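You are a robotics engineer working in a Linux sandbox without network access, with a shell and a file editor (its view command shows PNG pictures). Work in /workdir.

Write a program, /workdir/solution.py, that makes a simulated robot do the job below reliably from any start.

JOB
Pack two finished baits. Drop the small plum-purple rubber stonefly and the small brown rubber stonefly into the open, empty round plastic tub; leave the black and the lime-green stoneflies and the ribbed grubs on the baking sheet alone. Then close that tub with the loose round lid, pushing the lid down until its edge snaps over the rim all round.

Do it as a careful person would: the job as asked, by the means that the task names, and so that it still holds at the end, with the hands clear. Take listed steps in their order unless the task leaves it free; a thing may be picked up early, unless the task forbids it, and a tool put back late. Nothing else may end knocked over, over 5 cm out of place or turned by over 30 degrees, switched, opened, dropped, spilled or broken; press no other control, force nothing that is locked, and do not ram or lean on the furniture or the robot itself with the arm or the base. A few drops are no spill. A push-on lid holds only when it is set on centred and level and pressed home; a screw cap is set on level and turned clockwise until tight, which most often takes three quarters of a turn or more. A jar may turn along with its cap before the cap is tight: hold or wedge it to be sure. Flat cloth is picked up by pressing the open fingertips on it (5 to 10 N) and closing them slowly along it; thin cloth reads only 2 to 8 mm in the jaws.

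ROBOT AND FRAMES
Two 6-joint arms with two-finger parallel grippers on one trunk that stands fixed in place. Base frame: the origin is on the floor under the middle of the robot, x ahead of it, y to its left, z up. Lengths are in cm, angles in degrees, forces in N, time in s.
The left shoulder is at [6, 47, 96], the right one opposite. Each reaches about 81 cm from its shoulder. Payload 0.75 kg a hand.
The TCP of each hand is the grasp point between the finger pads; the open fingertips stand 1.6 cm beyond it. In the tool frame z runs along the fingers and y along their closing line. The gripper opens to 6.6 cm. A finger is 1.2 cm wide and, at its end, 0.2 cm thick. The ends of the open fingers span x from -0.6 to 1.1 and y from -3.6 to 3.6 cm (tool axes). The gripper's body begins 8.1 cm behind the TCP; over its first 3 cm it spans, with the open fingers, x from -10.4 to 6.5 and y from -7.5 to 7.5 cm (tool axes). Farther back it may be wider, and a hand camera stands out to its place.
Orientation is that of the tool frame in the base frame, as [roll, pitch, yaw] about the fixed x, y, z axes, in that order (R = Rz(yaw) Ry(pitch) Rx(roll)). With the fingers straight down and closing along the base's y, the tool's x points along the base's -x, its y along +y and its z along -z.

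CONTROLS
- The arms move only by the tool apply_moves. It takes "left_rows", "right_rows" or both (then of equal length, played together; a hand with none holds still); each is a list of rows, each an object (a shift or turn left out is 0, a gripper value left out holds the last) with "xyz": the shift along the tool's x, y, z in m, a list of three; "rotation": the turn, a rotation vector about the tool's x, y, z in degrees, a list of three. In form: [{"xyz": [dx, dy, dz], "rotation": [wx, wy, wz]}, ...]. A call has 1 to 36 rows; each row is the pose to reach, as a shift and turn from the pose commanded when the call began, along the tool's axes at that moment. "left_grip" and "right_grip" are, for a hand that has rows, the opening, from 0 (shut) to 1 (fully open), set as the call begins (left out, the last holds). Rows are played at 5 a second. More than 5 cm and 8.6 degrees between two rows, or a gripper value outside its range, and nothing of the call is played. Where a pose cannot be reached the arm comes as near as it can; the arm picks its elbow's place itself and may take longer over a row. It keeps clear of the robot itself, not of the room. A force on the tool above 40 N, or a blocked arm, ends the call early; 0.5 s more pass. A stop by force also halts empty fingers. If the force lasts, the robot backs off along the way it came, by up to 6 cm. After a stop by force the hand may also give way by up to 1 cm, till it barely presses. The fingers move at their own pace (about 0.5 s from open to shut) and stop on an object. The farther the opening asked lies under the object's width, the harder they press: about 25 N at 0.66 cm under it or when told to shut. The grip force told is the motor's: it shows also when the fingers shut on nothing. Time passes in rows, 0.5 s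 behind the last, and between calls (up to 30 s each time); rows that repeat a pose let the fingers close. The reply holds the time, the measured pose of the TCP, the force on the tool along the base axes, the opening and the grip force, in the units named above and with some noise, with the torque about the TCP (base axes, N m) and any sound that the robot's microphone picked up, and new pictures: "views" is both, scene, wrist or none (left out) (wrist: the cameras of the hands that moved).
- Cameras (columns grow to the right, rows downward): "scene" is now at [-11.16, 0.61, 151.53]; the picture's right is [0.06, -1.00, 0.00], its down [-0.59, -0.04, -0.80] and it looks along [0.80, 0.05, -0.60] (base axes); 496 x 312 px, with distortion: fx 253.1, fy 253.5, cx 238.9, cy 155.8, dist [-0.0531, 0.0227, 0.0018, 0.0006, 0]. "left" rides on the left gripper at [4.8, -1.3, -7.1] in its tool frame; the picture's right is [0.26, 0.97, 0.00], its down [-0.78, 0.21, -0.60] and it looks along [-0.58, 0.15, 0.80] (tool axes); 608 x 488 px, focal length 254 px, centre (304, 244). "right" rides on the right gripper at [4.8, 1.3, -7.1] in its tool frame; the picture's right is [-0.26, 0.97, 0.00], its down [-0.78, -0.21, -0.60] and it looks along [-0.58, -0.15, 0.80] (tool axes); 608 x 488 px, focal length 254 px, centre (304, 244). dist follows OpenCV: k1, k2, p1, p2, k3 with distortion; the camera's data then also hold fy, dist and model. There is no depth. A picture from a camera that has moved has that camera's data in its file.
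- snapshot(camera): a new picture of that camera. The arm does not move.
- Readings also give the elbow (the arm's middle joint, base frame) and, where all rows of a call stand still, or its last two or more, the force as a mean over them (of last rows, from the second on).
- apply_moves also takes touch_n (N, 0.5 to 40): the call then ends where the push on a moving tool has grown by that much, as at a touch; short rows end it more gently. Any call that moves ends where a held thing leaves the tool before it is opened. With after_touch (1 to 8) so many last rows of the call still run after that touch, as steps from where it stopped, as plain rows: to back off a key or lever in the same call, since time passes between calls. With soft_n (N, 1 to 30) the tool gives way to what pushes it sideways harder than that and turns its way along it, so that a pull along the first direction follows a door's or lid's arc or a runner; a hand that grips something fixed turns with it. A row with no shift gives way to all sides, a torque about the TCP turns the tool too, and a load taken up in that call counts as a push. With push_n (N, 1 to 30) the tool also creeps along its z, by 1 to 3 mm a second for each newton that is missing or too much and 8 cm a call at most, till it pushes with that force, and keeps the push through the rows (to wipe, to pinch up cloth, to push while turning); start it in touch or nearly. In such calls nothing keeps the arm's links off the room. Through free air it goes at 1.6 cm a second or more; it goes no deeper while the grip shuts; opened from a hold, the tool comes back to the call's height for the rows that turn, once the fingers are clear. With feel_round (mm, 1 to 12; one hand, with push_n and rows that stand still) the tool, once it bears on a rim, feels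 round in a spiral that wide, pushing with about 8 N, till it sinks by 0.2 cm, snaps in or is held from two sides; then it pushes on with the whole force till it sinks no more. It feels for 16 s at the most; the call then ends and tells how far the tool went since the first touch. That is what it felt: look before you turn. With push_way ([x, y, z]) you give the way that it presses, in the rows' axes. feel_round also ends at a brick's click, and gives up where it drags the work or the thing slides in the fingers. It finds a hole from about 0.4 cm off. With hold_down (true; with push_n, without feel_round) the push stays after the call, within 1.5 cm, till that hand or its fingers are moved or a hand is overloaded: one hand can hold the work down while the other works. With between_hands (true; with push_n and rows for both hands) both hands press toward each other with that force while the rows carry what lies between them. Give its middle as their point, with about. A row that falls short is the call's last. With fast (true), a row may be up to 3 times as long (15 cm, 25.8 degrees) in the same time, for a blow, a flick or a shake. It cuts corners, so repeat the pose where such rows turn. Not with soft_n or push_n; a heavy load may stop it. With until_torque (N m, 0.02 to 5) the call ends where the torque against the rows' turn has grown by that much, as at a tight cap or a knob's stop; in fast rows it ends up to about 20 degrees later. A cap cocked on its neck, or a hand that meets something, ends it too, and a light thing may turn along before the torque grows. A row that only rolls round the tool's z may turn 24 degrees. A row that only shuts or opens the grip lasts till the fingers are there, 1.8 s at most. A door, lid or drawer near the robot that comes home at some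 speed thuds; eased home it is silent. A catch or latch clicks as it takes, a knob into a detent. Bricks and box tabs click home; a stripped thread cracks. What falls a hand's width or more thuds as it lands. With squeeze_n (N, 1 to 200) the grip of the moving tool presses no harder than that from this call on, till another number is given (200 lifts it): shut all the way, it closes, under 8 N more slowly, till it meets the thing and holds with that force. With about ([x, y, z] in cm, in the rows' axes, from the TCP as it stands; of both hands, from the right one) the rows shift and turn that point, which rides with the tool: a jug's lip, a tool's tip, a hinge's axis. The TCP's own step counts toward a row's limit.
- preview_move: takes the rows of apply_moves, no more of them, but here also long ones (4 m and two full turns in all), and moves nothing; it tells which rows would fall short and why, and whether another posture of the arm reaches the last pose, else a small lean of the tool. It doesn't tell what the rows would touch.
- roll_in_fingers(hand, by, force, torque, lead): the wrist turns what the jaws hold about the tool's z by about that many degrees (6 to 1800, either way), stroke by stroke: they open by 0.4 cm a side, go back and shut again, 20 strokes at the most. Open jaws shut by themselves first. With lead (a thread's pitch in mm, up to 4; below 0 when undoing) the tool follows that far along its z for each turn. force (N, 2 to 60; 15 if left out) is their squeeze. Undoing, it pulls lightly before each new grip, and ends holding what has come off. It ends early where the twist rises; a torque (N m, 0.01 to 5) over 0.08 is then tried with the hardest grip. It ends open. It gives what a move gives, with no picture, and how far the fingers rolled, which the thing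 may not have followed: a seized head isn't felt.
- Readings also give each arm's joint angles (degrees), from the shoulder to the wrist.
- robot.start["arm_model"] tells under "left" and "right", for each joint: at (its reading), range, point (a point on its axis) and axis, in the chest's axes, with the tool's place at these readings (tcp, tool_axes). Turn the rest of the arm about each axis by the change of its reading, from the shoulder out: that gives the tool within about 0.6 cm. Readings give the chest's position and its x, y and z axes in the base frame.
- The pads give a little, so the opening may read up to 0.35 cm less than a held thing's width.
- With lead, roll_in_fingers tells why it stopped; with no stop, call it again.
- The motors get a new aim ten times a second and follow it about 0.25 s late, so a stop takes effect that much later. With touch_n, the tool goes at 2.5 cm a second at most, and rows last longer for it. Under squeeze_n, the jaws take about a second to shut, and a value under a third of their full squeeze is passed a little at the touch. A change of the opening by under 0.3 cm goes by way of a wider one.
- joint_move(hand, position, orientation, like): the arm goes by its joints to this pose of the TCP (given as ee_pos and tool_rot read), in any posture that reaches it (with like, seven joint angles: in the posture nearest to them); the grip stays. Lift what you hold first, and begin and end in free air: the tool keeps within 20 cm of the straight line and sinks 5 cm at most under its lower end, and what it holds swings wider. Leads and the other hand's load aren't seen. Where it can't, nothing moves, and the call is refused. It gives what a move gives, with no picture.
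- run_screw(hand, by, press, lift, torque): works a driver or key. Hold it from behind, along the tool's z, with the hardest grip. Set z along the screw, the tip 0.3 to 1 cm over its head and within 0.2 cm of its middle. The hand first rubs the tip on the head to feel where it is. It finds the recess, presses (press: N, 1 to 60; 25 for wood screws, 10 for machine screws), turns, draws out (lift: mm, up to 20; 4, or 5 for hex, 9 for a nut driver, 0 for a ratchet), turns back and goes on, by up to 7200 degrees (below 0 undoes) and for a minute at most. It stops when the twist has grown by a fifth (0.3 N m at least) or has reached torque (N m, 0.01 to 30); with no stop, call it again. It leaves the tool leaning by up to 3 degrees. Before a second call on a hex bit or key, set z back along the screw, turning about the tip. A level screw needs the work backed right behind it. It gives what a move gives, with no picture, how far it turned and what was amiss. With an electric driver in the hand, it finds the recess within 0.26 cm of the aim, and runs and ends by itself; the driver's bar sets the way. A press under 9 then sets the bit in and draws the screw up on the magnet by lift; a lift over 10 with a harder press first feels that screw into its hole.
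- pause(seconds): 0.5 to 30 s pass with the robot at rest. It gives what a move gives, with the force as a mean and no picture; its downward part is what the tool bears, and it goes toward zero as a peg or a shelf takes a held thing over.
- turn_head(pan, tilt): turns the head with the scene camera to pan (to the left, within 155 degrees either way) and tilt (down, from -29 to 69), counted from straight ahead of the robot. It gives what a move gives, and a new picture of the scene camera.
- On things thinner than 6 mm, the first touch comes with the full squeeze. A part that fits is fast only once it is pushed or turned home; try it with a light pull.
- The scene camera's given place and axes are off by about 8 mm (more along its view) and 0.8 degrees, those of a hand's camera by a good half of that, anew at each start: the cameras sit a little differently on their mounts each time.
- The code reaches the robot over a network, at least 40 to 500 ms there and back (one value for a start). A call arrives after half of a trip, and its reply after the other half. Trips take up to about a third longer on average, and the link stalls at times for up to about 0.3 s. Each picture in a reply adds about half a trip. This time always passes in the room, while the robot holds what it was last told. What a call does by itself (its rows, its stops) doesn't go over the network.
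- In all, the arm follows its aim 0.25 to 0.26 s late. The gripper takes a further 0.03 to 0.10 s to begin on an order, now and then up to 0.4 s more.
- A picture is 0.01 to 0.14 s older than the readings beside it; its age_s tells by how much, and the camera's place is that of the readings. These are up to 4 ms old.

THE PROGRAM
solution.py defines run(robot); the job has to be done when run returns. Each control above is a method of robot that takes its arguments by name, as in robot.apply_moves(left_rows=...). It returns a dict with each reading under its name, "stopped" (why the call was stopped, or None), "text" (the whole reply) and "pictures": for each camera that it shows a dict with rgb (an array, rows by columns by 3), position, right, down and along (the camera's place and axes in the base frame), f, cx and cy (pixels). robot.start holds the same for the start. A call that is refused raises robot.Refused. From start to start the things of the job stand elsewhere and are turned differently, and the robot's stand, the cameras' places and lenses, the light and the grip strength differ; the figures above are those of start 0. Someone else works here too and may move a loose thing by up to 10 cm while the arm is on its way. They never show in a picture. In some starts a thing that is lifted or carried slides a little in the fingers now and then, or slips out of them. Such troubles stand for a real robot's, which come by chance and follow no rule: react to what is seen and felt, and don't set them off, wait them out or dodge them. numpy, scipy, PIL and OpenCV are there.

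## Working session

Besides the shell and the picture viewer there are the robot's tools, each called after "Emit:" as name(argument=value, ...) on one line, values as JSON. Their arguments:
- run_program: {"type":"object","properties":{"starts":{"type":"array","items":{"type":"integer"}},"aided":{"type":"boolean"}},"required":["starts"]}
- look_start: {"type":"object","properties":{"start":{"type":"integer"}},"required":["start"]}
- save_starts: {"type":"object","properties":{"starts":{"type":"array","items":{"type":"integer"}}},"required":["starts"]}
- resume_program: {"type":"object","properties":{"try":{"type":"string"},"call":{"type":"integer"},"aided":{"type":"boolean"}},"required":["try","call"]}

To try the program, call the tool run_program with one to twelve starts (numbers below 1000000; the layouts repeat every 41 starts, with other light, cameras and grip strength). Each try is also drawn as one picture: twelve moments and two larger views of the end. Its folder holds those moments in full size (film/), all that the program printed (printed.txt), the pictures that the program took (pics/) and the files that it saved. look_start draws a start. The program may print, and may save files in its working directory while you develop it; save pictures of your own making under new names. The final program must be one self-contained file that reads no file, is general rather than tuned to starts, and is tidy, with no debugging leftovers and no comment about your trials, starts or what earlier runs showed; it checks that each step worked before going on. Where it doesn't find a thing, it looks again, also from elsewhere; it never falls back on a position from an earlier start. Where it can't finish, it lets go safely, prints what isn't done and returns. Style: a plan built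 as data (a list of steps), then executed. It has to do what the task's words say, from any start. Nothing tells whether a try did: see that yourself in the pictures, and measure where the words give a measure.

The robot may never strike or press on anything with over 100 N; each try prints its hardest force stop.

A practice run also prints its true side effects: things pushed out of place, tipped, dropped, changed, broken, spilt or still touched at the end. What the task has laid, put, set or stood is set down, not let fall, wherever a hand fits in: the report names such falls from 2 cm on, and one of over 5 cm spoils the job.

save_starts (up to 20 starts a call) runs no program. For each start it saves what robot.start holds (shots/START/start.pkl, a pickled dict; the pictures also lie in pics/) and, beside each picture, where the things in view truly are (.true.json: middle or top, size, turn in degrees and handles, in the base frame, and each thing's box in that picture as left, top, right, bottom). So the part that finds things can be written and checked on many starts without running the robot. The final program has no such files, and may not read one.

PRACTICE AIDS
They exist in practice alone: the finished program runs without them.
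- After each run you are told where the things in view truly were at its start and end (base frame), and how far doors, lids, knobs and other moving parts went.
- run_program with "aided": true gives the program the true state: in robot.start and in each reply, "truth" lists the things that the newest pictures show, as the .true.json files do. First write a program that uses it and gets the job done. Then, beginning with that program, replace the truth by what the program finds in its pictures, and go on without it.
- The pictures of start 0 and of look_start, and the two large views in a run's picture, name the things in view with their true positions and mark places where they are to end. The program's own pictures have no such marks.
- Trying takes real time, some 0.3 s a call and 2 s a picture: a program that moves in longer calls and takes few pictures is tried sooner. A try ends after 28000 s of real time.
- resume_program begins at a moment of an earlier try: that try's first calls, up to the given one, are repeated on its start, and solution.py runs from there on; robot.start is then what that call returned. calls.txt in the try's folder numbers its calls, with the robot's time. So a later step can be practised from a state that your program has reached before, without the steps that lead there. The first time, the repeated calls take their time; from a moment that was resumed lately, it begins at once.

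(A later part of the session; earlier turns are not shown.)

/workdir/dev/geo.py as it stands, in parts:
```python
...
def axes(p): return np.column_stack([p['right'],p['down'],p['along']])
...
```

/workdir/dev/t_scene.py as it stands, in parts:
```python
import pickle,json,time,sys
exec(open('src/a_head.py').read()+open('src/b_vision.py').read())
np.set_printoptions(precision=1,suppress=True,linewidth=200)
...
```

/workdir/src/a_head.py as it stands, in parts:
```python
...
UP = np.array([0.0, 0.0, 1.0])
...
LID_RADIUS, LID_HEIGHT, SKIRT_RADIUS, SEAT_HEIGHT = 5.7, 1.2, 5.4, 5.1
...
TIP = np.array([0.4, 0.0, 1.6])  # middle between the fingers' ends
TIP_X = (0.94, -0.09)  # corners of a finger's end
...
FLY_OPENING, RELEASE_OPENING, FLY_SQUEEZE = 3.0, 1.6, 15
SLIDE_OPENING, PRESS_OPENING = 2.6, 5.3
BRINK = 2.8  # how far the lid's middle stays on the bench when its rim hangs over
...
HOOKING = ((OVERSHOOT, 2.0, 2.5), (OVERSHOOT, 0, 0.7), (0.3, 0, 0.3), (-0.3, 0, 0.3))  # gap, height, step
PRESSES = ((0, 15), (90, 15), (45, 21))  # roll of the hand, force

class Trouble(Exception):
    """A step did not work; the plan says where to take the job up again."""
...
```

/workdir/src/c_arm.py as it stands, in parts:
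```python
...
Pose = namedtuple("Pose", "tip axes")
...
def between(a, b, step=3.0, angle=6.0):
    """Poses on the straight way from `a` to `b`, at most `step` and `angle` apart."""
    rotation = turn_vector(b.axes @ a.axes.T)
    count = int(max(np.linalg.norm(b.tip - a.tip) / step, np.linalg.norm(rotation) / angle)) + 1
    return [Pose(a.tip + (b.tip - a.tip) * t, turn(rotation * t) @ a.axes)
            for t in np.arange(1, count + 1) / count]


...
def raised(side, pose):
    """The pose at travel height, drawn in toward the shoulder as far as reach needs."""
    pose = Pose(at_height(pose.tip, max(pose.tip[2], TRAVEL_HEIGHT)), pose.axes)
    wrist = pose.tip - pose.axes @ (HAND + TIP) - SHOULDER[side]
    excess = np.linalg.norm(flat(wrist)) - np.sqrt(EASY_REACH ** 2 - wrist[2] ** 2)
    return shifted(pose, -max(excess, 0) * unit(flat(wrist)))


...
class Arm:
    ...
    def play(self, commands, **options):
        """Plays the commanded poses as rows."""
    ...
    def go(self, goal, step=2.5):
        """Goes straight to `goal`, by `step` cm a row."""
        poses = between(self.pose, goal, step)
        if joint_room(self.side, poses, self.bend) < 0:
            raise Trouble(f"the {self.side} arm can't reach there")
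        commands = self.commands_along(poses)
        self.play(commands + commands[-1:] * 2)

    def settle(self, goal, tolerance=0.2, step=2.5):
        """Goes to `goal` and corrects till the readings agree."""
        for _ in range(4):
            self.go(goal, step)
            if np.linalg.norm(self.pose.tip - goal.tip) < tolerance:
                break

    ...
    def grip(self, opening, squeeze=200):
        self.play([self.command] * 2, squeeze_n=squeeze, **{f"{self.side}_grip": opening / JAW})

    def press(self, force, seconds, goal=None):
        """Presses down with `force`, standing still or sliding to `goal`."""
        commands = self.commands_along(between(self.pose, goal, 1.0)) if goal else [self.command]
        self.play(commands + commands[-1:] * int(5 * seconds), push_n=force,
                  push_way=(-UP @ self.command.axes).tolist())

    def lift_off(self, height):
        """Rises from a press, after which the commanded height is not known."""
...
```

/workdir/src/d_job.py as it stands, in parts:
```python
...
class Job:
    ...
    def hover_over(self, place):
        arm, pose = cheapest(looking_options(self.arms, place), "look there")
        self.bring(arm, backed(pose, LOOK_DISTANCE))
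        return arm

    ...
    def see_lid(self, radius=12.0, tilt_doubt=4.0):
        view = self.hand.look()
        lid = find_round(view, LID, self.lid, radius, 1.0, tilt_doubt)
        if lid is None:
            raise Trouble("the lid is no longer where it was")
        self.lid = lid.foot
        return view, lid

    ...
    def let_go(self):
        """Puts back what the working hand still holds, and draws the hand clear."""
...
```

```bash
cd /workdir && cat src/c_arm.py
```

```text
# ---------------------------------------------------------------- arms

Pose = namedtuple("Pose", "tip axes")


def forward(side, q):
    """The pose of the fingertips at the joint angles `q`."""
    swivel = about_z(q[0])
    forearm = swivel @ about_y(q[1] + q[2])
    wrist = (SHOULDER[side] + UPPER_ARM * (swivel @ about_y(q[1] + ELBOW_OFFSET))[:, 2]
             + FOREARM * forearm[:, 2])
    axes = forearm @ about_z(q[3]) @ about_y(q[4]) @ about_z(q[5])
    return Pose(wrist + axes @ (HAND + TIP), axes)


def inverse(side, pose, bend):
    """Joint angles for `pose`, with the wrist bent to the side `bend` (1 or -1)."""
    wrist = pose.tip - pose.axes @ (HAND + TIP) - SHOULDER[side]
    cosine = (wrist @ wrist - UPPER_ARM ** 2 - FOREARM ** 2) / (2 * UPPER_ARM * FOREARM)
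    elbow = np.arccos(np.clip(cosine, -1, 1))
    upper = np.degrees(np.arctan2(np.hypot(wrist[0], wrist[1]), wrist[2]) - np.arctan2(
        FOREARM * np.sin(elbow), UPPER_ARM + FOREARM * np.cos(elbow)))
    swivel, elbow = bearing(wrist), np.degrees(elbow)
    rest = (about_z(swivel) @ about_y(upper + elbow)).T @ pose.axes
    return np.array([swivel, upper - ELBOW_OFFSET, elbow + ELBOW_OFFSET,
                     bearing(bend * rest[:, 2]),
                     bend * np.degrees(np.arccos(np.clip(rest[2, 2], -1, 1))),
                     bearing(bend * rest[2] * [-1, 1, 0])])


def trails(side, q):
    """How far each joint trails its command at `q`, when it rises and when it falls."""
    heights = np.array([backed(forward(side, q + change), 16).tip[2]
                        for change in np.eye(7, 6, -1)])
    return TRAIL + TRAIL_BY_LEVER * np.degrees(heights[0] - heights[1:])


def joint_room(side, poses, bend):
    """Degrees that the poses leave to the nearest joint limit or to a straight wrist."""
    q = np.array([inverse(side, pose, bend) for pose in poses])
    if len(q) > 1 and abs(np.diff(q, axis=0)).max() > 150:
        return -1.0
    return min((q - JOINT_LOW).min(), (JOINT_HIGH - q).min(), abs(q[:, 4]).min() - 5)


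def between(a, b, step=3.0, angle=6.0):
    """Poses on the straight way from `a` to `b`, at most `step` and `angle` apart."""
    rotation = turn_vector(b.axes @ a.axes.T)
    count = int(max(np.linalg.norm(b.tip - a.tip) / step, np.linalg.norm(rotation) / angle)) + 1
    return [Pose(a.tip + (b.tip - a.tip) * t, turn(rotation * t) @ a.axes)
            for t in np.arange(1, count + 1) / count]


def shifted(pose, shift):
    return Pose(pose.tip + shift, pose.axes)


def backed(pose, distance):
    return shifted(pose, -distance * pose.axes[:, 2])


def raised(side, pose):
    """The pose at travel height, drawn in toward the shoulder as far as reach needs."""
    pose = Pose(at_height(pose.tip, max(pose.tip[2], TRAVEL_HEIGHT)), pose.axes)
    wrist = pose.tip - pose.axes @ (HAND + TIP) - SHOULDER[side]
    excess = np.linalg.norm(flat(wrist)) - np.sqrt(EASY_REACH ** 2 - wrist[2] ** 2)
    return shifted(pose, -max(excess, 0) * unit(flat(wrist)))


def finger_points(side, opening, backs):
    """Corners of a finger's sections at `backs` cm behind its end, in the tool frame."""
    return np.array([[x + flare * back, side * (opening / 2 + out * (0.2 + FLARE[1] * back)),
                      TIP[2] - back]
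                     for back in backs for x, flare in zip(TIP_X, FLARE[::2]) for out in (0, 1)])


def hand_points(opening):
    """Points on the fingers and on the parts behind them, measured from the tip."""
    fingers = [finger_points(side, opening, np.arange(0, 9.1, 0.75)) for side in (-1, 1)]
    body = grid(np.linspace(-10.4, 6.5, 9), np.linspace(-7.5, 7.5, 8), [-8.1])
    camera = grid([3.2, 6.5], span(3.4, 1.7), [0.0])
    camera[:, 2] = -7.1 + 0.75 * (camera[:, 0] - 4.8)
    return np.vstack(fingers) - TIP, np.vstack([body, camera]) - TIP


def placed(points, pose):
    return pose.tip + points @ pose.axes.T


def tub_room(points, foot, inside=False):
    """The least gap between the points and the tub's wall, seen from outside or inside."""
    radius, height = flat_distance(points, foot), points[:, 2] - foot[2]
    gap = radius - np.interp(height, (0, TUB_HEIGHT), (TUB_FLOOR_RADIUS, TUB_RADIUS))
    gap = -gap if inside else gap
    over = np.hypot(gap if inside else np.maximum(gap, 0), height - TUB_HEIGHT)
    return np.where(height > TUB_HEIGHT, over, gap).min()


class Link:
    """The robot with its newest readings and all that its microphone has heard."""

    def __init__(self, robot):
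        self.robot, self.reply, self.heard = robot, robot.start, ""

    def call(self, control, **arguments):
        try:
            reply = getattr(self.robot, control)(**arguments)
        except self.robot.Refused as refusal:
            raise Trouble(f"{control} was refused: {refusal}") from refusal
        self.reply = {**self.reply, **reply}
        self.heard += "".join(line for line in reply["text"].splitlines() if "heard" in line)
        return self.reply


class Arm:
    """One arm. Its soft joints trail their commands, so it aims ahead by that much."""

    def __init__(self, link, side):
        self.link, self.side, self.bend = link, side, 1
        self.command = None  # the commanded pose, while it is known
        self.mount, self.mount_contrast = np.zeros(3), 0.0
        self.parked = False

    def reading(self, name):
        return self.link.reply[f"{self.side}_{name}"]

    @property
    def pose(self):
        axes = Rotation.from_euler("xyz", self.reading("tool_rot"), degrees=True).as_matrix()
        return Pose(self.reading("ee_pos") + axes @ TIP, axes)

    @property
    def opening(self):
        return self.reading("opening")

    def joints(self, pose):
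        return inverse(self.side, pose, self.bend)

    def swing(self, pose, bend):
        """Goes to `pose` by the joints, which also makes the commanded pose known."""
        like = inverse(self.side, pose, bend) * JOINT_SIGNS[self.side]
        self.command = None
        reply = self.link.call(
            "joint_move", hand=self.side, position=(pose.tip - pose.axes @ TIP).tolist(),
            orientation=Rotation.from_matrix(pose.axes).as_euler("xyz", degrees=True).tolist(),
            like=np.insert(like, 2, 0.0).tolist())
        self.bend = 1 if self.reading("joint angles")[5] > 0 else -1
        if reply["stopped"]:
            raise Trouble(f"the {self.side} arm was stopped: {reply['stopped']}")
        self.command = pose

    def play(self, commands, **options):
        """Plays the commanded poses as rows."""
        commands = [pose for a, b in zip([self.command] + commands, commands)
                    for pose in between(a, b, 4.0, 8.0)]
        for first in range(0, len(commands), 36):
            start, part = self.command, commands[first:first + 36]
            origin = start.tip - start.axes @ TIP
            rows = [{"xyz": ((pose.tip - pose.axes @ TIP - origin) @ start.axes / 100).tolist(),
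                     "rotation": turn_vector(start.axes.T @ pose.axes).tolist()} for pose in part]
            reply = self.link.call("apply_moves", **{f"{self.side}_rows": rows}, **options)
            self.command = self.pose if reply["stopped"] else part[-1]
            if reply["stopped"]:
                raise Trouble(f"the {self.side} arm was stopped: {reply['stopped']}")

    def commands_along(self, poses):
        """The commands that lead through `poses`; the first takes up the joints' slack."""
        last = self.joints(self.pose)
        trail, commands = last - self.joints(self.command), []
        beyond = np.clip(trail - trails(self.side, last), [[-0.7], [0]], [[0], [0.7]])
        for pose in poses:
            q = self.joints(pose)
            change = np.where(abs(q - last) > 0.08, q - last, 0)
            trail = np.select([change > 0, change < 0], list(trails(self.side, q) + beyond), trail)
            if not commands:
                commands.append(forward(self.side, last - trail))
            commands.append(forward(self.side, q - trail))
            last = last + change
        return commands

    def go(self, goal, step=2.5):
        """Goes straight to `goal`, by `step` cm a row."""
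        poses = between(self.pose, goal, step)
        if joint_room(self.side, poses, self.bend) < 0:
            raise Trouble(f"the {self.side} arm can't reach there")
        commands = self.commands_along(poses)
        self.play(commands + commands[-1:] * 2)

    def settle(self, goal, tolerance=0.2, step=2.5):
        """Goes to `goal` and corrects till the readings agree."""
        for _ in range(4):
            self.go(goal, step)
            if np.linalg.norm(self.pose.tip - goal.tip) < tolerance:
                break

    def travel(self, goal, bend=1):
        """Goes to a pose that lies clear above the things on the bench."""
        self.parked = False
        if self.command is None:
            self.swing(self.pose, self.bend)
        if bend != self.bend or joint_room(self.side, between(self.pose, goal), bend) < 5:
            self.go(raised(self.side, self.pose))
            self.swing(raised(self.side, goal), bend)
        self.go(goal)

    def park(self):
        if not self.parked:
            self.travel(Pose(SHOULDER[self.side] + PARK, pointing(0, 0)))
            self.parked = True

    def grip(self, opening, squeeze=200):
        self.play([self.command] * 2, squeeze_n=squeeze, **{f"{self.side}_grip": opening / JAW})

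    def press(self, force, seconds, goal=None):
        """Presses down with `force`, standing still or sliding to `goal`."""
        commands = self.commands_along(between(self.pose, goal, 1.0)) if goal else [self.command]
        self.play(commands + commands[-1:] * int(5 * seconds), push_n=force,
                  push_way=(-UP @ self.command.axes).tolist())

    def lift_off(self, height):
        """Rises from a press, after which the commanded height is not known."""
        goal = self.pose.tip[2] + height
        for _ in range(6):
            missing = goal - self.pose.tip[2]
            if missing < 0.4:
                break
            self.play(between(self.command, shifted(self.command, missing * UP), 1.0))
        self.swing(self.pose, self.bend)

    def withdraw(self, distance):
        """Backs off along the fingers, after which the commanded pose is known again."""
        self.command = self.command or self.pose
        self.play(between(self.command, backed(self.command, distance), 1.0))
        self.swing(self.pose, self.bend)

    def look(self):
        """A picture of the hand's camera, with its mount corrected and the fingers masked."""
        picture = self.link.call("snapshot", camera=self.side)["pictures"][self.side]
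        tip, axes = self.pose
        origin = tip - axes @ TIP
        if self.opening > JAW - 0.2 and self.mount_contrast < 0.7:
            mount, contrast = mount_offset(View(picture, (picture["position"] - origin) @ axes,
                                                axes.T @ camera_axes(picture)), self.opening)
            if contrast > self.mount_contrast:
                self.mount, self.mount_contrast = mount, contrast
        view = View(picture, picture["position"] + axes @ self.mount)
        for side in (-1, 1):
            view.hide(origin + finger_points(side, self.opening, (0.0, 7.0)) @ axes.T)
        return view
```

```bash
cd /workdir && cat src/d_job.py
```

```text
# ---------------------------------------------------------------- postures

def shortfall(value, wanted):
    """A cost that is nothing at `wanted` and grows steeply toward zero."""
    return 10 * max(0.0, 1 - value / wanted) ** 2


def cheapest(options, what):
    """The option of least cost among tuples (cost, ...), without its cost."""
    best = min(options, key=lambda option: option[0], default=None)
    if best is None:
        raise Trouble(f"no posture to {what}")
    return best[1:]


def downward_postures(arm, place, yaws, distance=LOOK_DISTANCE):
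    """(cost, pose) for each yaw at which the hand reaches `place` and can look at it."""
    for yaw, lean in product(yaws, range(0, 51, 5)):
        pose = Pose(place, pointing(yaw, lean))
        room = joint_room(arm.side, [backed(pose, distance), shifted(pose, 3.5 * UP), pose], 1)
        if room > 3:
            yield shortfall(room, 20) + (lean / 25) ** 2, pose


def outward_yaws(arm, place, half=30):
    return bearing(place - SHOULDER[arm.side]) + span(half, 15)


def looking_options(arms, place):
    for arm in arms:
        for cost, pose in downward_postures(arm, place, outward_yaws(arm, place, 0)):
            yield cost, arm, pose


def grasp_options(arms, fly, tub):
    fingers, body = hand_points(FLY_OPENING)
    for arm in arms:
        onward = min((cost for cost, _, _ in looking_options([arm], tub)), default=50)
        for skew, half_turn in product(span(50, 10), (0, 180)):
            yaw = fly.yaw + skew + half_turn
            aside = wrap(yaw - bearing(fly.place - SHOULDER[arm.side]))
            for cost, pose in downward_postures(arm, fly.place, [yaw] if abs(aside) < 115 else []):
                room = min(tub_room(placed(np.vstack([fingers, body]), pose), tub),
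                           placed(body, pose)[:, 2].min() - fly.place[2] - 1.0)
                yield (cost + onward + (skew / 22) ** 2 + (aside / 100) ** 2
                       + shortfall(room, 2.0), arm, pose)


def release_options(arm, axes, tub, lying):
    points = np.vstack(hand_points(RELEASE_OPENING))
    for offset in grid(span(2.0, 0.5), span(2.0, 0.5), np.arange(1.2, 4.0, 0.4)):
        pose, aside = Pose(tub + offset, axes), np.hypot(*offset[:2])
        if aside <= 2.1:
            gap = min((flat_distance(place, pose.tip) for place in lying), default=3.0)
            yield ((offset[2] / 2) ** 2 + (aside / 4) ** 2 + 0.3 * shortfall(gap, 3.0)
                   + shortfall(tub_room(placed(points, pose), tub, inside=True), 0.9), pose)


def slide_options(arms, start, end, tub):
    fingers, body = hand_points(SLIDE_OPENING)
    for arm in arms:
        for cost, pose in downward_postures(arm, start, outward_yaws(arm, start), 7.0):
            way = [pose] + between(pose, Pose(end, pose.axes), 5.0)
            room = min(tub_room(placed(np.vstack([fingers, body]), at), tub) for at in way)
            yield cost + shortfall(room, 2.0) + shortfall(joint_room(arm.side, way, 1), 10), arm, pose


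def edgewise(side, yaw, pitch):
    """Tool axes with the jaws one over the other and the camera on the upper side."""
    return pointing(yaw, 90 - pitch, 90 if side == "right" else -90)


def pinch_pose(side, lid, yaw):
    """Where the hand pinches the `lid`, which then still leans on its far edge."""
    axes, rotation = edgewise(side, yaw, PINCH_PITCH), tilt_to(lid.axis)
    height = LID_HEIGHT / 2 + 2 * LID_RADIUS * np.sin(np.radians(PINCH_PITCH))
    return Pose(lid.foot + rotation @ ((BITE - LID_RADIUS) * heading(yaw) + height * UP),
                rotation @ axes)


def pinched_lid(side):
    """The lid as it is meant to lie in the fingers, in tool axes from their tip."""
    upper = UP @ edgewise(side, 0, 0)
    return Round(np.array([0, 0, LID_RADIUS - BITE]) - LID_HEIGHT / 2 * upper, upper, 1.0)


def carried(lid, pose):
    return Round(placed(lid.foot, pose), pose.axes @ lid.axis, lid.support)


def in_hand(lid, pose):
    return Round((lid.foot - pose.tip) @ pose.axes, lid.axis @ pose.axes, lid.support)


def bite_on(lid):
    """How far the fingertips reach over the edge of a `lid` that is given from their tip."""
    return LID_RADIUS - np.linalg.norm(np.cross(lid.foot, lid.axis))


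def hook_pose(side, tub, yaw, lid, gap):
    """Where the hand holds the far skirt of its `lid` `gap` cm beyond the rim and below it."""
    axes = edgewise(side, yaw, HOOK_PITCH)
    skirt = lid.foot + SKIRT_RADIUS * unit(np.eye(3)[2] - lid.axis[2] * lid.axis)
    tip = (TUB_RADIUS + gap) * heading(yaw) + (TUB_HEIGHT - HOOK_DEPTH) * UP - axes @ skirt
    return Pose(tub.foot + tilt_to(tub.axis) @ tip, tilt_to(tub.axis) @ axes)


def standing(foot):
    return Round(foot, UP, 1.0)


def overlooking(pose):
    """The pose from which an edgewise hand sees the lid or the tub ahead of it."""
    return shifted(backed(pose, 4.0), 7.0 * UP)


def hook_options(side, bend, tub, yaw):
    """(cost, yaw) for the headings near `yaw` along which the lid can be hooked on the tub."""
    for aside in span(70, 10):
        hook = hook_pose(side, standing(tub), yaw + aside, pinched_lid(side), OVERSHOOT)
        room = joint_room(side, [overlooking(hook), hook, backed(hook, 6)], bend)
        if room > 5:
            yield shortfall(room, 30) + abs(aside) / 100, yaw + aside


def carry_options(arms, lids, tub, inward):
    """Ways to pinch the lid at one of the places `lids` and take it to the tub."""
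    points = np.vstack(hand_points(JAW))
    for arm, bend, skew in product(arms, (1, -1), span(30, 10)):
        yaw = bearing(inward) + skew
        hook_cost, hook_yaw = min(hook_options(arm.side, bend, tub, yaw), default=(None, None))
        if hook_yaw is None:
            continue
        hook = hook_pose(arm.side, standing(tub), hook_yaw, pinched_lid(arm.side), OVERSHOOT)
        for lid_cost, lid in lids:
            pinch = pinch_pose(arm.side, standing(lid), yaw)
            poses = [backed(pinch, 5), pinch, overlooking(pinch)]
            room = joint_room(arm.side, poses + between(poses[2], overlooking(hook), 8, 15), bend)
            if room > 5:
                gap = min(tub_room(placed(points, pose), tub) for pose in poses)
                yield (hook_cost + lid_cost + shortfall(room, 30) + shortfall(gap, 3.0)
                       + (skew / 35) ** 2 + shortfall(backed(pinch, 27).tip[0] + 12, 10),
                       arm, bend, lid, yaw)


def nearest(flies, place):
    return min(flies, key=lambda fly: flat_distance(fly.place, place), default=None)


# ---------------------------------------------------------------- the job

class Job:
    def __init__(self, robot):
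        self.link = Link(robot)
        self.arms = [Arm(self.link, side) for side in SHOULDER]
        self.hand = self.arms[0]  # the arm at work
        self.tub = self.lid = self.edge = None  # as last seen
        self.flies, self.packed = [], {}  # as last seen, on the bench and in the tub
        self.taken_at = None  # where the working hand took what it holds
        self.held = None  # the lid, as it lies in the fingers

    def bring(self, arm, pose, bend=1):
        """Takes `arm` to `pose` with open jaws, once the other one is out of the way."""
        for other in self.arms:
            if other is not arm:
                other.park()
        self.hand = arm
        arm.travel(pose, bend)
        if arm.opening < JAW - 0.2:
            arm.grip(JAW)

    def hover_over(self, place):
        arm, pose = cheapest(looking_options(self.arms, place), "look there")
        self.bring(arm, backed(pose, LOOK_DISTANCE))
        return arm

    def survey(self):
        """Finds the tub, the lid, the bench's front edge and likely flies with the head."""
        for arm in self.arms:
            arm.park()
        for pan in (0, 25, -25):
            view = View(self.link.call("turn_head", pan=pan, tilt=45)["pictures"]["scene"])
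            tub, lid = (find_round(view, shape, WORK_MIDDLE, WORK_RADIUS, 0.02, 0.3)
                        for shape in (TUB, LID))
            edge = lid and find_front_edge(view, lid.foot, span(70, 1.0), 40)
            if tub and edge:
                self.tub, self.lid, self.edge = tub.foot, lid.foot, edge
                self.flies = [fly for fly in find_flies(view, at_height(tub.foot, BENCH), 40, 0.45)
                              if (fly.place - edge.point) @ edge.inward > 0]
                return
        raise Trouble("the tub, the lid or the bench's edge is not to be seen")

    def find_fly(self, kind):
        """Looks closely at the likely places, then all round the tub."""
        likely = sorted(self.flies, key=lambda fly: flat_distance(fly.place, self.tub) / 50
                        - fly.score + 0.3 * (fly.kind != kind))
        along = np.cross(UP, self.edge.inward)
        places = [fly.place for fly in likely[:4]] + [
            self.tub + deep * self.edge.inward + aside * along for deep, aside in SEARCH]
        for place in places:
            if not any(looking_options(self.arms, place)):
                continue
            seen = find_flies(self.hover_over(place).look(), at_height(place, BENCH), 14)
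            self.flies = seen + [fly for fly in self.flies if flat_distance(fly.place, place) > 4]
            fly = nearest([fly for fly in seen if fly.kind == kind], place)
            if fly:
                return fly
        raise Trouble(f"the {kind} stonefly is not to be seen")

    def see_fly_again(self, fly):
        """The fly in a new picture of the working hand."""
        seen = nearest([other for other in find_flies(self.hand.look(), fly.place, 3.0, 0.5)
                        if other.kind == fly.kind], fly.place)
        if seen is None or abs(wrap(seen.yaw - fly.yaw, 180)) > 30:
            raise Trouble(f"the {fly.kind} stonefly is no longer where it was")
        return seen

    def pick_fly(self, kind):
        """Sets the fingertips on the bench on both sides of the fly, shuts them and lifts it."""
        if kind in self.packed:
            return
        fly = self.find_fly(kind)
        arm, grasp = cheapest(grasp_options(self.arms, fly, self.tub), "grasp the fly")
        self.bring(arm, backed(grasp, LOOK_DISTANCE))
        fly = self.see_fly_again(fly)
        arm.grip(FLY_OPENING)
        arm.settle(Pose(fly.place + 3.0 * UP, grasp.axes), 0.4)
        fly = self.see_fly_again(fly)
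        arm.settle(Pose(fly.place + 1.2 * UP, grasp.axes), 0.3)
        arm.press(6, 2.4)
        arm.grip(0.0, FLY_SQUEEZE)
        self.taken_at = shifted(arm.pose, 0.5 * UP)
        arm.lift_off(2.0)
        arm.go(backed(grasp, LOOK_DISTANCE))
        self.check_hold(f"the {kind} stonefly", 0.15, 1.6)

    def check_hold(self, what, least, most):
        if not least < self.hand.opening < most:
            raise Trouble(f"{what} is not in the fingers")

    def see_tub(self, view):
        tub = find_round(view, TUB, self.tub, 12.0, 1.0, 4.0)
        if tub is None:
            raise Trouble("the tub is no longer where it was")
        self.tub = tub.foot
        return tub

    def look_into_tub(self):
        """Stands the working hand over the tub and sees what lies in it."""
        for _ in range(3):
            aim = self.tub
            _, pose = cheapest(looking_options([self.hand], aim + 3 * UP), "reach the tub")
            self.hand.travel(backed(pose, LOOK_DISTANCE))
            view = self.hand.look()
            if np.linalg.norm(self.see_tub(view).foot - aim) < 3.0:
                self.packed = find_flies_in_tub(view, self.tub)
                return
        raise Trouble("the tub does not stay in its place")

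    def inspect_tub(self):
        self.hover_over(self.tub + 3 * UP)
        self.look_into_tub()

    def drop_fly(self, kind):
        if kind in self.packed:
            return
        arm = self.hand
        self.look_into_tub()
        above = arm.pose
        release, = cheapest(release_options(arm, above.axes, self.tub, self.packed.values()),
                            "reach into the tub")
        entry = Pose(at_height(release.tip, self.tub[2] + TUB_HEIGHT + 1.5), release.axes)
        arm.settle(entry, 0.3)
        arm.go(release, 1.0)
        self.check_hold(f"the {kind} stonefly", 0.15, 1.6)
        arm.grip(RELEASE_OPENING)
        self.taken_at = None
        arm.go(entry, 1.0)
        arm.go(above)
        arm.grip(JAW)
        self.flies = [fly for fly in self.flies if fly.kind != kind]
        self.look_into_tub()
        if kind not in self.packed:
            raise Trouble(f"the {kind} stonefly is not to be seen in the tub")

    def see_lid(self, radius=12.0, tilt_doubt=4.0):
        view = self.hand.look()
        lid = find_round(view, LID, self.lid, radius, 1.0, tilt_doubt)
        if lid is None:
            raise Trouble("the lid is no longer where it was")
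        self.lid = lid.foot
        return view, lid

    def depth_of(self, place):
        return (place - self.edge.point) @ self.edge.inward

    def brink_places(self):
        """(cost, place) for the places at the bench's edge to which the lid can be slid."""
        inward = self.edge.inward
        for aside in span(16, 4):
            place = self.lid + (BRINK - self.depth_of(self.lid)) * inward + aside * np.cross(
                UP, inward)
            gap = (flat_distance(np.linspace(self.lid, place, 12)[1:], self.tub).min()
                   - LID_RADIUS - TUB_FLOOR_RADIUS)
            yield (aside / 12) ** 2 + 3 * shortfall(gap, 4.0), place

    def slide_lid(self, shift, beyond):
        """Slides the lid under the fingertips, set down `beyond` cm past its middle."""
        start = self.lid + beyond * self.edge.inward + LID_HEIGHT * UP
        arm, pose = cheapest(slide_options([self.hand], start, start + shift, self.tub),
                             "slide the lid")
        arm.travel(backed(pose, 7.0))
        arm.grip(SLIDE_OPENING)
        arm.settle(shifted(pose, 1.5 * UP), 0.4)
        arm.press(4, 2.0)
        arm.press(4, 0.6, shifted(arm.pose, shift))
        arm.lift_off(2.0)
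        self.lid = self.lid + shift

    def slide_lid_to_edge(self):
        """First near the edge, then, with both in one close picture, over it."""
        for _ in range(6):
            aim = self.lid
            close = self.depth_of(aim) < 10
            self.hover_over(aim - 2.5 * self.edge.inward)
            view, lid = self.see_lid()
            if flat_distance(self.lid, aim) > 3.5:
                continue
            if not close:
                _, _, place, _ = cheapest(carry_options(
                    self.arms, list(self.brink_places()), self.tub, self.edge.inward), "take the lid")
                self.slide_lid(place + 4.5 * self.edge.inward - self.lid, -2.0)
                continue
            view.level_by(lid)
            edge = find_front_edge(view, self.lid, bearing(self.edge.inward) + span(6, 1.0), 15)
            if edge is None:
                raise Trouble("the bench's edge is not to be seen")
            self.edge = edge
            if self.depth_of(self.lid) < BRINK + 0.5:
                return
            self.slide_lid((BRINK - self.depth_of(self.lid)) * edge.inward, 2.0)
        raise Trouble("the lid does not follow the fingers")

    def pinch_lid(self):
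        """Brings the open jaws round the lid's edge by sight, shuts them and lifts it."""
        aim = self.lid
        arm, bend, _, yaw = cheapest(carry_options(
            self.arms, [(0, aim)], self.tub, self.edge.inward), "pinch the lid")
        self.bring(arm, overlooking(pinch_pose(arm.side, standing(aim), yaw)), bend)
        _, lid = self.see_lid()
        if flat_distance(lid.foot, aim) > 3.0:
            raise Trouble("the lid has been moved")
        arm.settle(backed(pinch_pose(arm.side, lid, yaw), 3.0), 0.4)
        for _ in range(6):
            lid = fit_round(arm.look(), LID, lid.foot, (0.4, 0.4, 3.0), lid.axis)
            if lid.support < 0.5:
                raise Trouble("the lid is no longer where it was")
            pinch = pinch_pose(arm.side, lid, yaw)
            error = (pinch.tip - arm.pose.tip) @ pinch.axes
            if abs(error[2]) < 0.08 and np.hypot(*error[:2]) < 0.4:
                break
            arm.go(pinch, 1.0)
        else:
            raise Trouble("the fingers don't come to rest at the lid's edge")
        arm.grip(0.0)
        self.taken_at, self.held = arm.pose, pinched_lid(arm.side)
        self.see_held_lid()
        arm.go(shifted(arm.pose, 8 * UP + 2 * self.edge.inward))

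    def see_held_lid(self):
        """Sees how the lid lies in the fingers; returns the picture with the lid masked."""
        arm = self.hand
        self.check_hold("the lid", 0.7, 1.6)
        view, expected = arm.look(), carried(self.held, arm.pose)
        fingers, view.hidden = view.hidden, np.zeros_like(view.hidden)
        lid = fit_round(view, LID, expected.foot, (0.3, 0.3, 3.0), expected.axis)
        self.held = in_hand(lid, arm.pose)
        if lid.support < 0.55 or not 0.2 < bite_on(self.held) < 0.8:
            raise Trouble("the lid does not lie well in the fingers")
        view.hidden = fingers
        view.hide(lid.foot + circles(sum(LID, ()), 30) @ tilt_to(lid.axis).T)
        return view

    def hook_lid(self):
        """Dips the lid's far skirt behind the tub's rim and draws it back against it."""
        arm = self.hand
        for _ in range(3):
            aim = self.tub
            yaw, = cheapest(hook_options(arm.side, arm.bend, aim, bearing(arm.pose.axes[:, 2])),
                            "take the lid to the tub")
            arm.go(overlooking(hook_pose(arm.side, standing(aim), yaw, self.held, OVERSHOOT)))
            tub = self.see_tub(self.see_held_lid())
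            if np.linalg.norm(tub.foot - aim) < 3.0:
                break
        for gap, height, step in HOOKING:
            arm.settle(shifted(hook_pose(arm.side, tub, yaw, self.held, gap), height * UP),
                       0.25, step)
            tub = fit_round(self.see_held_lid(), TUB, tub.foot, (0.5, 0.5, 3.0), tub.axis)
            if tub.support < 0.25:
                raise Trouble("the tub is no longer where it was")
        self.tub, self.upright = tub.foot, tub.axis

    def let_lid_down(self):
        """The lower finger, opening, lowers the lid's near edge onto the rim."""
        arm = self.hand
        pose, back = arm.pose, -unit(flat(arm.pose.axes[:, 2]))
        arm.grip(3.0)
        self.taken_at = None
        arm.grip(JAW)
        arm.go(shifted(pose, 0.2 * back - UP), 0.3)
        seat = self.tub + SEAT_HEIGHT * self.upright
        fit_round(arm.look(), LID, seat, (0.5, 0.5, 4.0), self.upright)
        arm.go(shifted(pose, 2.5 * back - 0.8 * UP), 0.5)
        arm.go(overlooking(backed(pose, 2.0)))
        view = arm.look()
        lid = fit_round(view, LID, seat, (0.7, 0.7, 4.0), self.upright)
        view.hide(lid.foot + circles(sum(LID, ()), 30) @ tilt_to(lid.axis).T)
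        fit_round(view, TUB, self.tub, (0.7, 0.7, 4.0), self.upright)
        self.lid = lid.foot

    def press_lid(self):
        """Presses on two crossed diameters, and harder if the snap is not heard."""
        for _ in range(3):
            aim = self.lid
            arm = self.hover_over(aim)
            self.see_lid()
            if np.linalg.norm(self.lid - aim) < 3.0:
                break
        axes = arm.pose.axes
        arm.grip(PRESS_OPENING)
        for count, (roll, force) in enumerate(PRESSES):
            if count >= 2 and "snap" in self.link.heard:
                break
            arm.settle(Pose(self.lid + (LID_HEIGHT + 1.3) * UP, axes @ about_z(roll)), 0.3)
            arm.press(force, 3.0)
            arm.lift_off(2.0)
        arm.go(shifted(arm.pose, 8 * UP))
        if "snap" not in self.link.heard:
            raise Trouble("the lid did not snap")

    def let_go(self):
        """Puts back what the working hand still holds, and draws the hand clear."""
        arm = self.hand
        if self.taken_at and arm.opening > 0.15:
            arm.lift_off(max(BENCH + 11 - arm.pose.tip[2], 0.0))
            arm.go(Pose(at_height(self.taken_at.tip, BENCH + 11), self.taken_at.axes))
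            arm.settle(self.taken_at, 0.3, 1.0)
            arm.grip(FLY_OPENING)
        self.taken_at = None
        arm.withdraw(4.0)
        arm.go(raised(arm.side, arm.pose))
```

```bash
cd /workdir && cat src/e_plan.py src/z_debug.py; cat dev/lg.sh; ls dev
```

```text
# ---------------------------------------------------------------- the plan

Step = namedtuple("Step", "name action arguments again")  # again: the step to go back to

PLAN = [
    Step("find the things", Job.survey, (), "find the things"),
    Step("look into the tub", Job.inspect_tub, (), "find the things"),
    Step("pick up the plum stonefly", Job.pick_fly, ("plum",), "find the things"),
    Step("drop the plum stonefly", Job.drop_fly, ("plum",), "find the things"),
    Step("pick up the brown stonefly", Job.pick_fly, ("brown",), "find the things"),
    Step("drop the brown stonefly", Job.drop_fly, ("brown",), "find the things"),
    Step("slide the lid over the edge", Job.slide_lid_to_edge, (), "find the things"),
    Step("pinch the lid", Job.pinch_lid, (), "find the things"),
    Step("hook the lid on the tub", Job.hook_lid, (), "find the things"),
    Step("let the lid down", Job.let_lid_down, (), "press the lid home"),
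    Step("press the lid home", Job.press_lid, (), "press the lid home"),
]


def run(robot):
    job, names = Job(robot), [step.name for step in PLAN]
    failures, index = Counter(), 0
    while index < len(PLAN):
        step = PLAN[index]
        try:
            step.action(job, *step.arguments)
            index += 1
        except Trouble as trouble:
            print(f"{step.name}: {trouble}")
            job.let_go()
            failures[step.name] += 1
            if failures[step.name] >= 3:
                break
            index = names.index(step.again)
    for arm in job.arms:
        arm.park()
    print("not done: " + ", ".join(names[index:]) if index < len(PLAN) else "done")
# ---------------------------------------------------------------- DEBUG TAIL
import pickle, traceback, time as _time
np.set_printoptions(precision=2, suppress=True, linewidth=220)
_LOG = open('log.txt', 'w'); _REC = []; _S = dict(n=0, truth={}, step='', job=None)
def log(*a): print(*a, file=_LOG, flush=True)
def _truth(reply):
    T = {}
    for t in reply.get('truth') or []:
        n = t['name']
        if n in ('plum stonefly', 'brown stonefly'): T[n[:-9]] = t
        elif n in ('tub lid', 'bait tub'):
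            if t.get('yaw') == _S.get('fixed_yaw', 999): continue
            T.setdefault(n[-3:] + '_all', []).append(t)
    return T
def _tstr(reply):
    out = []
    for t in reply.get('truth') or []:
        n = t['name']
        if n in ('plum stonefly', 'brown stonefly'): out.append('%s%s y%d' % (n[:2], t['centre'], t.get('yaw', 0)))
        elif n in ('tub lid', 'bait tub'):
            z = t['centre'][2]
            if (n == 'bait tub' and z == 97.4 or n == 'tub lid' and z == 99.9) and not t.get('tilt'): continue
            out.append('%s%s t%s' % (n[-3:], t['centre'], t.get('tilt')))
    return ' '.join(out)
_call = Link.call
def call(self, control, **a):
    r = _call(self, control, **a); _S['n'] += 1
    side = a.get('hand') or ('left' if 'left_rows' in a else 'right' if 'right_rows' in a else a.get('camera'))
    extra = [l for l in r['text'].split('\n') if l.startswith(('heard', 'stopped')) or 'short' in l]
    if control in ('snapshot', 'turn_head'): log('#%d' % _S['n'], control, side, _tstr(r))
    elif side in SHOULDER:
        arm = [x for x in _S['job'].arms if x.side == side][0]
        o = {k: v for k, v in a.items() if k in ('push_n',) or k.endswith('_grip')}
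        log('#%d' % _S['n'], 't%.0f' % r['time'], side[0], 'jm' if control == 'joint_move' else 'r%d' % len(a[side + '_rows']), o or '', 'tip', arm.pose.tip, 'op', r[side + '_opening'], r[side + '_force'] if 'push_n' in a else '', 'q', arm.joints(arm.pose).round(), *extra)
    return r
Link.call = call
_go = Arm.go
def go(self, goal, *a, **k):
    _go(self, goal, *a, **k); log('     err', self.pose.tip - goal.tip, turn_vector(self.pose.axes @ goal.axes.T).round(1))
Arm.go = go
_look = Arm.look
def look(self):
    v = _look(self); _keep('look', v, (), {}); return v
Arm.look = look
def _png(view):
    if 'png' not in view.__dict__: view.png = cv2.imencode('.png', view.lens['rgb'])[1]
    return view.png
def _keep(name, view, a, k, out=None):
    job = _S['job']
    _REC.append(dict(f=name, n=_S['n'], step=_S['step'], side=job.hand.side, pose=tuple(job.hand.pose), opening=job.hand.opening, mount=job.hand.mount,
                     lens={x: y for x, y in view.lens.items() if x != 'rgb'}, position=view.position, axes=view.axes, 
                     png=_png(view), hidden=cv2.imencode('.png', view.hidden)[1], args=[tuple(x) if isinstance(x, tuple) else x for x in a], kw=k, out=tuple(out) if isinstance(out, tuple) else None, truth=job.link.reply.get('truth')))
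def _wrap(name, show):
    f = globals()[name]
    def g(*a, **k):
        t = _time.process_time(); r = f(*a, **k)
        view = a[0]; job = _S['job']
        log('   ', name, show(r), '%.1fs' % (_time.process_time() - t))
        if name != 'mount_offset': _keep(name, view, a[1:], k, r)
        return r
    globals()[name] = g
_wrap('find_flies', lambda r: ['%s %s y%.0f s%.2f' % (f.kind, f.place[:2].round(1), f.yaw, f.score) for f in r if f.place[0] > 28])
_wrap('find_flies_in_tub', lambda r: {k: str(p.round(1)) for k, p in r.items()})
_wrap('find_round', lambda r: r and 'ok')
_wrap('fit_round', lambda r: '%s axis %s sup %.2f' % (r.foot, np.degrees(r.axis[:2]).round(1), r.support))
_wrap('find_front_edge', lambda r: r and '%s %.1f' % (r.point, bearing(r.inward)))
_wrap('mount_offset', lambda r: r)
for _n in globals().get('_MORE', ()): _wrap(_n, lambda r: r)
_init = Job.__init__
def init(self, robot): _init(self, robot); _S['job'] = self
Job.__init__ = init
def _step(step):
    def action(job, *a):
        _S['step'] = step.name; log('==', step.name)
        try: step.action(job, *a)
        except Trouble as e: log('!! TROUBLE', e); raise
    return step._replace(action=action)
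PLAN = [_step(s) for s in PLAN]
_run = run
def run(robot):
    try: _run(robot)
    except Exception: log(traceback.format_exc()); print(traceback.format_exc()[-600:])
    finally: pickle.dump(_REC, open('rec.pkl', 'wb'))
#!/bin/bash
# compact log view: lg.sh RUN [from-pattern [to-pattern]]
grep -v '^     err\|find_round ok\|mount_offset' $1/log.txt | sed -e 's/  */ /g; s/\[ /[/g; s/\. / /g; s/ q \[[^]]*\]//; s/ [0-9.]*s$//; s/, /,/g' | cut -c1-${W:-170} | sed -n "/${2:-.}/,/${3:-NOSUCH}/p"
a.png
b.png
fing.py
fing2.py
fits.py
fr.py
geo.py
ladder.txt
lg.sh
lib0.py
m0.png
m1.png
m2.png
mont.py
rec.py
rf.py
t1.py
t2.py
t3.py
t_fly.py
t_kin.py
t_plan.py
t_scene.py
t_scenefly.py
t_shape.py
t_trail.py
table.py
x1.py
x2.py
x3.py
x4.py
x5.py
x6.py
x7.py
x8.py
x9.py
```

```bash
cd /workdir && cat dev/x9.py | head -60; ls runs; W=200 dev/lg.sh runs/022_start2 'hook the lid' | head -80
```

```text
def run(robot):
  try:
    job=Job(robot); A=job.hand=job.arms[0]; A.swing(A.pose,1); job.arms[1].parked=True
    c=np.array([42.56,7.19,99.4]); ax=A.pose.axes; c=c+0.4*heading(-46); snapped=lambda:'snap' in job.link.heard
    A.grip(0.3); A.settle(Pose(c+2.5*UP,ax),0.3); log('T1')
    A.press(12,3.0); A.look(); z=A.pose.tip[2]
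    while A.pose.tip[2]<z+0.5 and not snapped(): A.play([shifted(A.command,0.1*k*UP) for k in range(1,6)]); A.look()
    A.lift_off(1); A.look()
    if snapped(): return
    for force in (12,18):
        log('T2'); A.settle(Pose(c+2.5*UP,ax),0.3); A.press(force,3.0); A.look(); A.lift_off(2); A.look()
        if snapped(): return
    log('T4'); A.settle(Pose(c+2.5*UP,ax),0.3); A.press(3,2)
    A.play([A.command]*30,push_n=16,feel_round=4,push_way=(-UP@ax).tolist()); log(job.link.reply['text'][-500:]); A.look(); A.lift_off(2); A.look()
  except Exception: log(traceback.format_exc())
  finally: pickle.dump(_REC, open('rec.pkl', 'wb'))
002_start1
004_start1
005_start1
006_start1
006_start13
006_start2
007_start1
008_start1
009_start1
010_start1
011_start1
012_start1
013_start1
014_start1
015_start1
016_start1
017_start1
018_start1
019_start1
019_start13
019_start2
020_start1
021_start1
022_start2
022_start7
023_start2
024_start2
025_start2
026_start2
027_start2
== hook the lid on the tub
#124 t216 l r11 tip [35.25 10.15 110.93] op 1.09
#125 snapshot left pl[52.5,27.0,94.3] y27 tub[43.6,7.6,97.0] t0 br[43.9,5.5,94.7] y130 lid[39.0,6.1,110.2] t15
 fit_round [39.61 8.06 108.8 ] axis [15.2 -6.5] sup 0.76
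 fit_round [42.96 8.99 93.07] axis [4.1 2.4] sup 0.74
#126 t219 l r7 tip [39.94 11.11 104.32] op 1.09
#127 snapshot left pl[52.5,27.0,94.3] y27 tub[43.6,7.6,97.0] t0 br[43.9,5.5,94.7] y130 lid[43.4,6.9,102.9] t19
 fit_round [44.1 8.96 101.93] axis [19.3 -4.4] sup 0.73
 fit_round [43.82 9.15 93.66] axis [3.4 2.7] sup 0.49
#128 t222 l r6 tip [40.76 11.17 102.85] op 1.09
#129 snapshot left pl[52.5,27.0,94.3] y27 tub[43.6,7.6,97.0] t0 br[43.9,5.5,94.7] y130 lid[44.1,6.9,101.4] t18
 fit_round [44.95 9.04 100.53] axis [18.7 -4.2] sup 0.75
 fit_round [43.99 9.24 93.77] axis [3.3 2.8] sup 0.46
#130 t225 l r5 tip [40.33 11.61 103.05] op 1.09
#131 snapshot left pl[52.5,27.0,94.3] y27 tub[43.6,7.6,97.0] t0 br[43.9,5.5,94.7] y130 lid[43.7,7.3,101.6] t18
 fit_round [44.55 9.47 100.77] axis [18.3 -4.1] sup 0.74
 fit_round [44.02 9.29 93.78] axis [3.2 2.8] sup 0.46
#132 t227 l r5 tip [39.87 12 102.89] op 1.09
#133 snapshot left pl[52.5,27.0,94.3] y27 tub[43.2,7.8,97.0] t0 br[43.5,5.7,94.7] y131 lid[43.3,7.7,101.5] t18
 fit_round [44.09 9.86 100.57] axis [18.9 -3.4] sup 0.74
 fit_round [43.61 9.51 93.76] axis [3.3 2.8] sup 0.47
== let the lid down
#134 t230 l r2 {'left_grip': 0.4545454545454546} tip [39.83 12.04 102.92] op 3.0
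#135 t231 l r2 {'left_grip': 1.0} tip [39.83 12.03 102.98] op 6.61
#136 t233 l r7 tip [39.76 12.16 102.07] op 6.61
#137 snapshot left pl[52.5,27.0,94.3] y27 tub[43.3,7.8,97.0] t0 br[43.7,5.7,94.7] y132 lid[43.4,7.8,99.7] t0
 fit_round [44.33 9.94 98.76] axis [2.6 2.8] sup 0.88
#138 t236 l r8 tip [37.53 13.08 102.03] op 6.61
#139 t238 l r8 tip [34.6 14.51 111.5 ] op 6.61
#140 snapshot left pl[52.5,27.0,94.3] y27 tub[43.3,7.8,97.0] t0 br[43.7,5.7,94.7] y132 lid[43.4,7.8,99.7] t0
 fit_round [43.41 9.29 98.03] axis [3.3 2.6] sup 0.74
 fit_round [42.49 9.31 93.66] axis [3.5 1 ] sup 0.22
== press the lid home
#141 t241 l r4 tip [34.56 14.55 112.09] op 6.61
#142 t244 l jm tip [38.53 13.92 111.36] op 6.61
#143 t246 l r6 tip [42.14 10.72 108.93] op 6.61
#144 snapshot left pl[52.5,27.0,94.3] y27 tub[43.3,7.8,97.0] t0 br[43.7,5.7,94.7] y132 lid[43.4,7.8,99.7] t0
 fit_round [42.56 7.19 99.4 ] axis [2.1 4 ] sup 0.86
#145 t248 l r2 {'left_grip': 0.8030303030303031} tip [42.15 10.73 108.94] op 5.28
#146 t250 l r7 tip [42.63 7.1 101.87] op 5.28
#147 t254 l r16 {'push_n': 15} tip [42.7 6.85 100.69] op 5.27
#148 t255 l r3 tip [42.51 7.12 100.84] op 5.28
#149 t256 l r2 tip [42.49 7.12 102.26] op 5.28
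#150 t257 l r1 tip [42.54 7.13 102.74] op 5.28
#151 t258 l jm tip [42.58 7.08 102.42] op 5.28
#152 t262 l r19 tip [42.53 7.13 101.95] op 5.28
#153 t266 l r16 {'push_n': 15} tip [42.42 7.2 101.02] op 5.23 heard: snap
#154 t267 l r3 tip [42.1 7.46 101.05] op 5.3
#155 t268 l r2 tip [42.17 7.44 103 ] op 5.3
#156 t269 l jm tip [42.17 7.37 102.72] op 5.3
!! TROUBLE the left arm can't reach there
#157 t271 l r5 tip [41.58 8.08 106.13] op 5.3
#158 t271 l jm tip [41.63 8.04 105.92] op 5.3
#159 t274 l r7 tip [37.74 12.48 111.9 ] op 5.3
== press the lid home
#160 t278 l r18 tip [40.83 9.25 110.1 ] op 5.3
#161 t279 l r2 {'left_grip': 1.0} tip [40.84 9.25 110.1 ] op 6.62
#162 snapshot left pl[52.5,27.0,94.3] y27 tub[43.2,8.0,97.0] t0 br[43.5,5.9,94.7] y131 lid[43.2,8.0,99.6] t0
 fit_round [42.33 7.22 99.17] axis [2.6 4 ] sup 0.90
#163 t281 l r2 {'left_grip': 0.8030303030303031} tip [40.95 9.18 110.09] op 5.29
#164 t283 l r8 tip [42.28 7.26 101.7 ] op 5.29
#165 t287 l r16 {'push_n': 15} tip [42.3 6.89 100.77] op 5.27
#166 t288 l r3 tip [42.09 7.18 100.83] op 5.27
#167 t289 l r2 tip [42.11 7.31 102.38] op 5.27
#168 t290 l jm tip [42.08 7.33 102.1 ] op 5.27
#169 t294 l r19 tip [42.19 7.1 101.67] op 5.27
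#170 t298 l r16 {'push_n': 15} tip [42.22 7.09 101.29] op 5.2
#171 t300 l r3 tip [41.91 7.41 101.3 ] op 5.26
#172 t301 l r2 tip [41.92 7.42 103.13] op 5.27
#173 t302 l jm tip [41.95 7.37 102.93] op 5.27
#174 t304 l r7 tip [42.04 7.38 110.79] op 5.27
#175 t309 l r26 tip [29.91 46.9 116.14] op 5.27
```

```bash
cd /workdir && cp -r src src_v3 && python3 - <<'P'
import re
def sub(path, old, new):
    s=open(path).read(); assert s.count(old)==1,(path,old,s.count(old)); open(path,'w').write(s.replace(old,new))
sub('src/a_head.py',"SLIDE_OPENING, PRESS_OPENING = 2.6, 5.3","SLIDE_OPENING, PRESS_OPENING = 2.6, 0.4")
sub('src/a_head.py',"PRESSES = ((0, 15), (90, 15), (45, 21))  # roll of the hand, force","PRESS_FORCES = (13, 15, 17)\nATTEMPTS = 5  # at each step")
s=open('src/d_job.py').read()
i=s.index("    def press_lid(self):"); j=s.index("    def let_go(self):")
s=s[:i]+'''    def stand_over_lid(self):
        for _ in range(3):
            aim = self.lid
            self.hover_over(aim)
            self.see_lid()
            if np.linalg.norm(self.lid - aim) < 3.0:
                return self.hand
        raise Trouble("the lid does not stay in its place")

    def press_lid(self):
        """Presses the lid's middle and lets go, each time harder, till the snap is heard."""
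        for force in PRESS_FORCES:
            arm = self.stand_over_lid()
            above = arm.pose
            corner = (TIP_X[0] - TIP[0]) * above.axes[:, 0]  # touches first as the hand leans
            arm.grip(PRESS_OPENING)
            arm.settle(Pose(self.lid + (LID_HEIGHT + 1.3) * UP - corner, above.axes), 0.3)
            arm.press(force, 3.0)
            arm.lift_off(2.0)
            arm.go(above)
            if "snap" in self.link.heard:
                return
        raise Trouble("the lid did not snap")

'''+s[j:]
open('src/d_job.py','w').write(s)
sub('src/d_job.py',"        self.held = None  # the lid, as it lies in the fingers\n","        self.held = None  # the lid, as it lies in the fingers\n        self.upright = UP  # the tub's axis, as the hand that holds the lid sees it\n")
sub('src/d_job.py',"        arm.go(raised(arm.side, arm.pose))","        arm.rise()")
sub('src/c_arm.py',"            self.go(raised(self.side, self.pose))\n","            self.rise()\n")
sub('src/c_arm.py',"    def travel(self, goal, bend=1):",'''    def rise(self):
        """Goes up to travel height, or as near to it as the arm can."""
        self.play(between(self.command, raised(self.side, self.command), 2.5))

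    def travel(self, goal, bend=1):''')
sub('src/e_plan.py',">= 3",">= ATTEMPTS")
P
./build.sh debug
```

```text
(no output)
```

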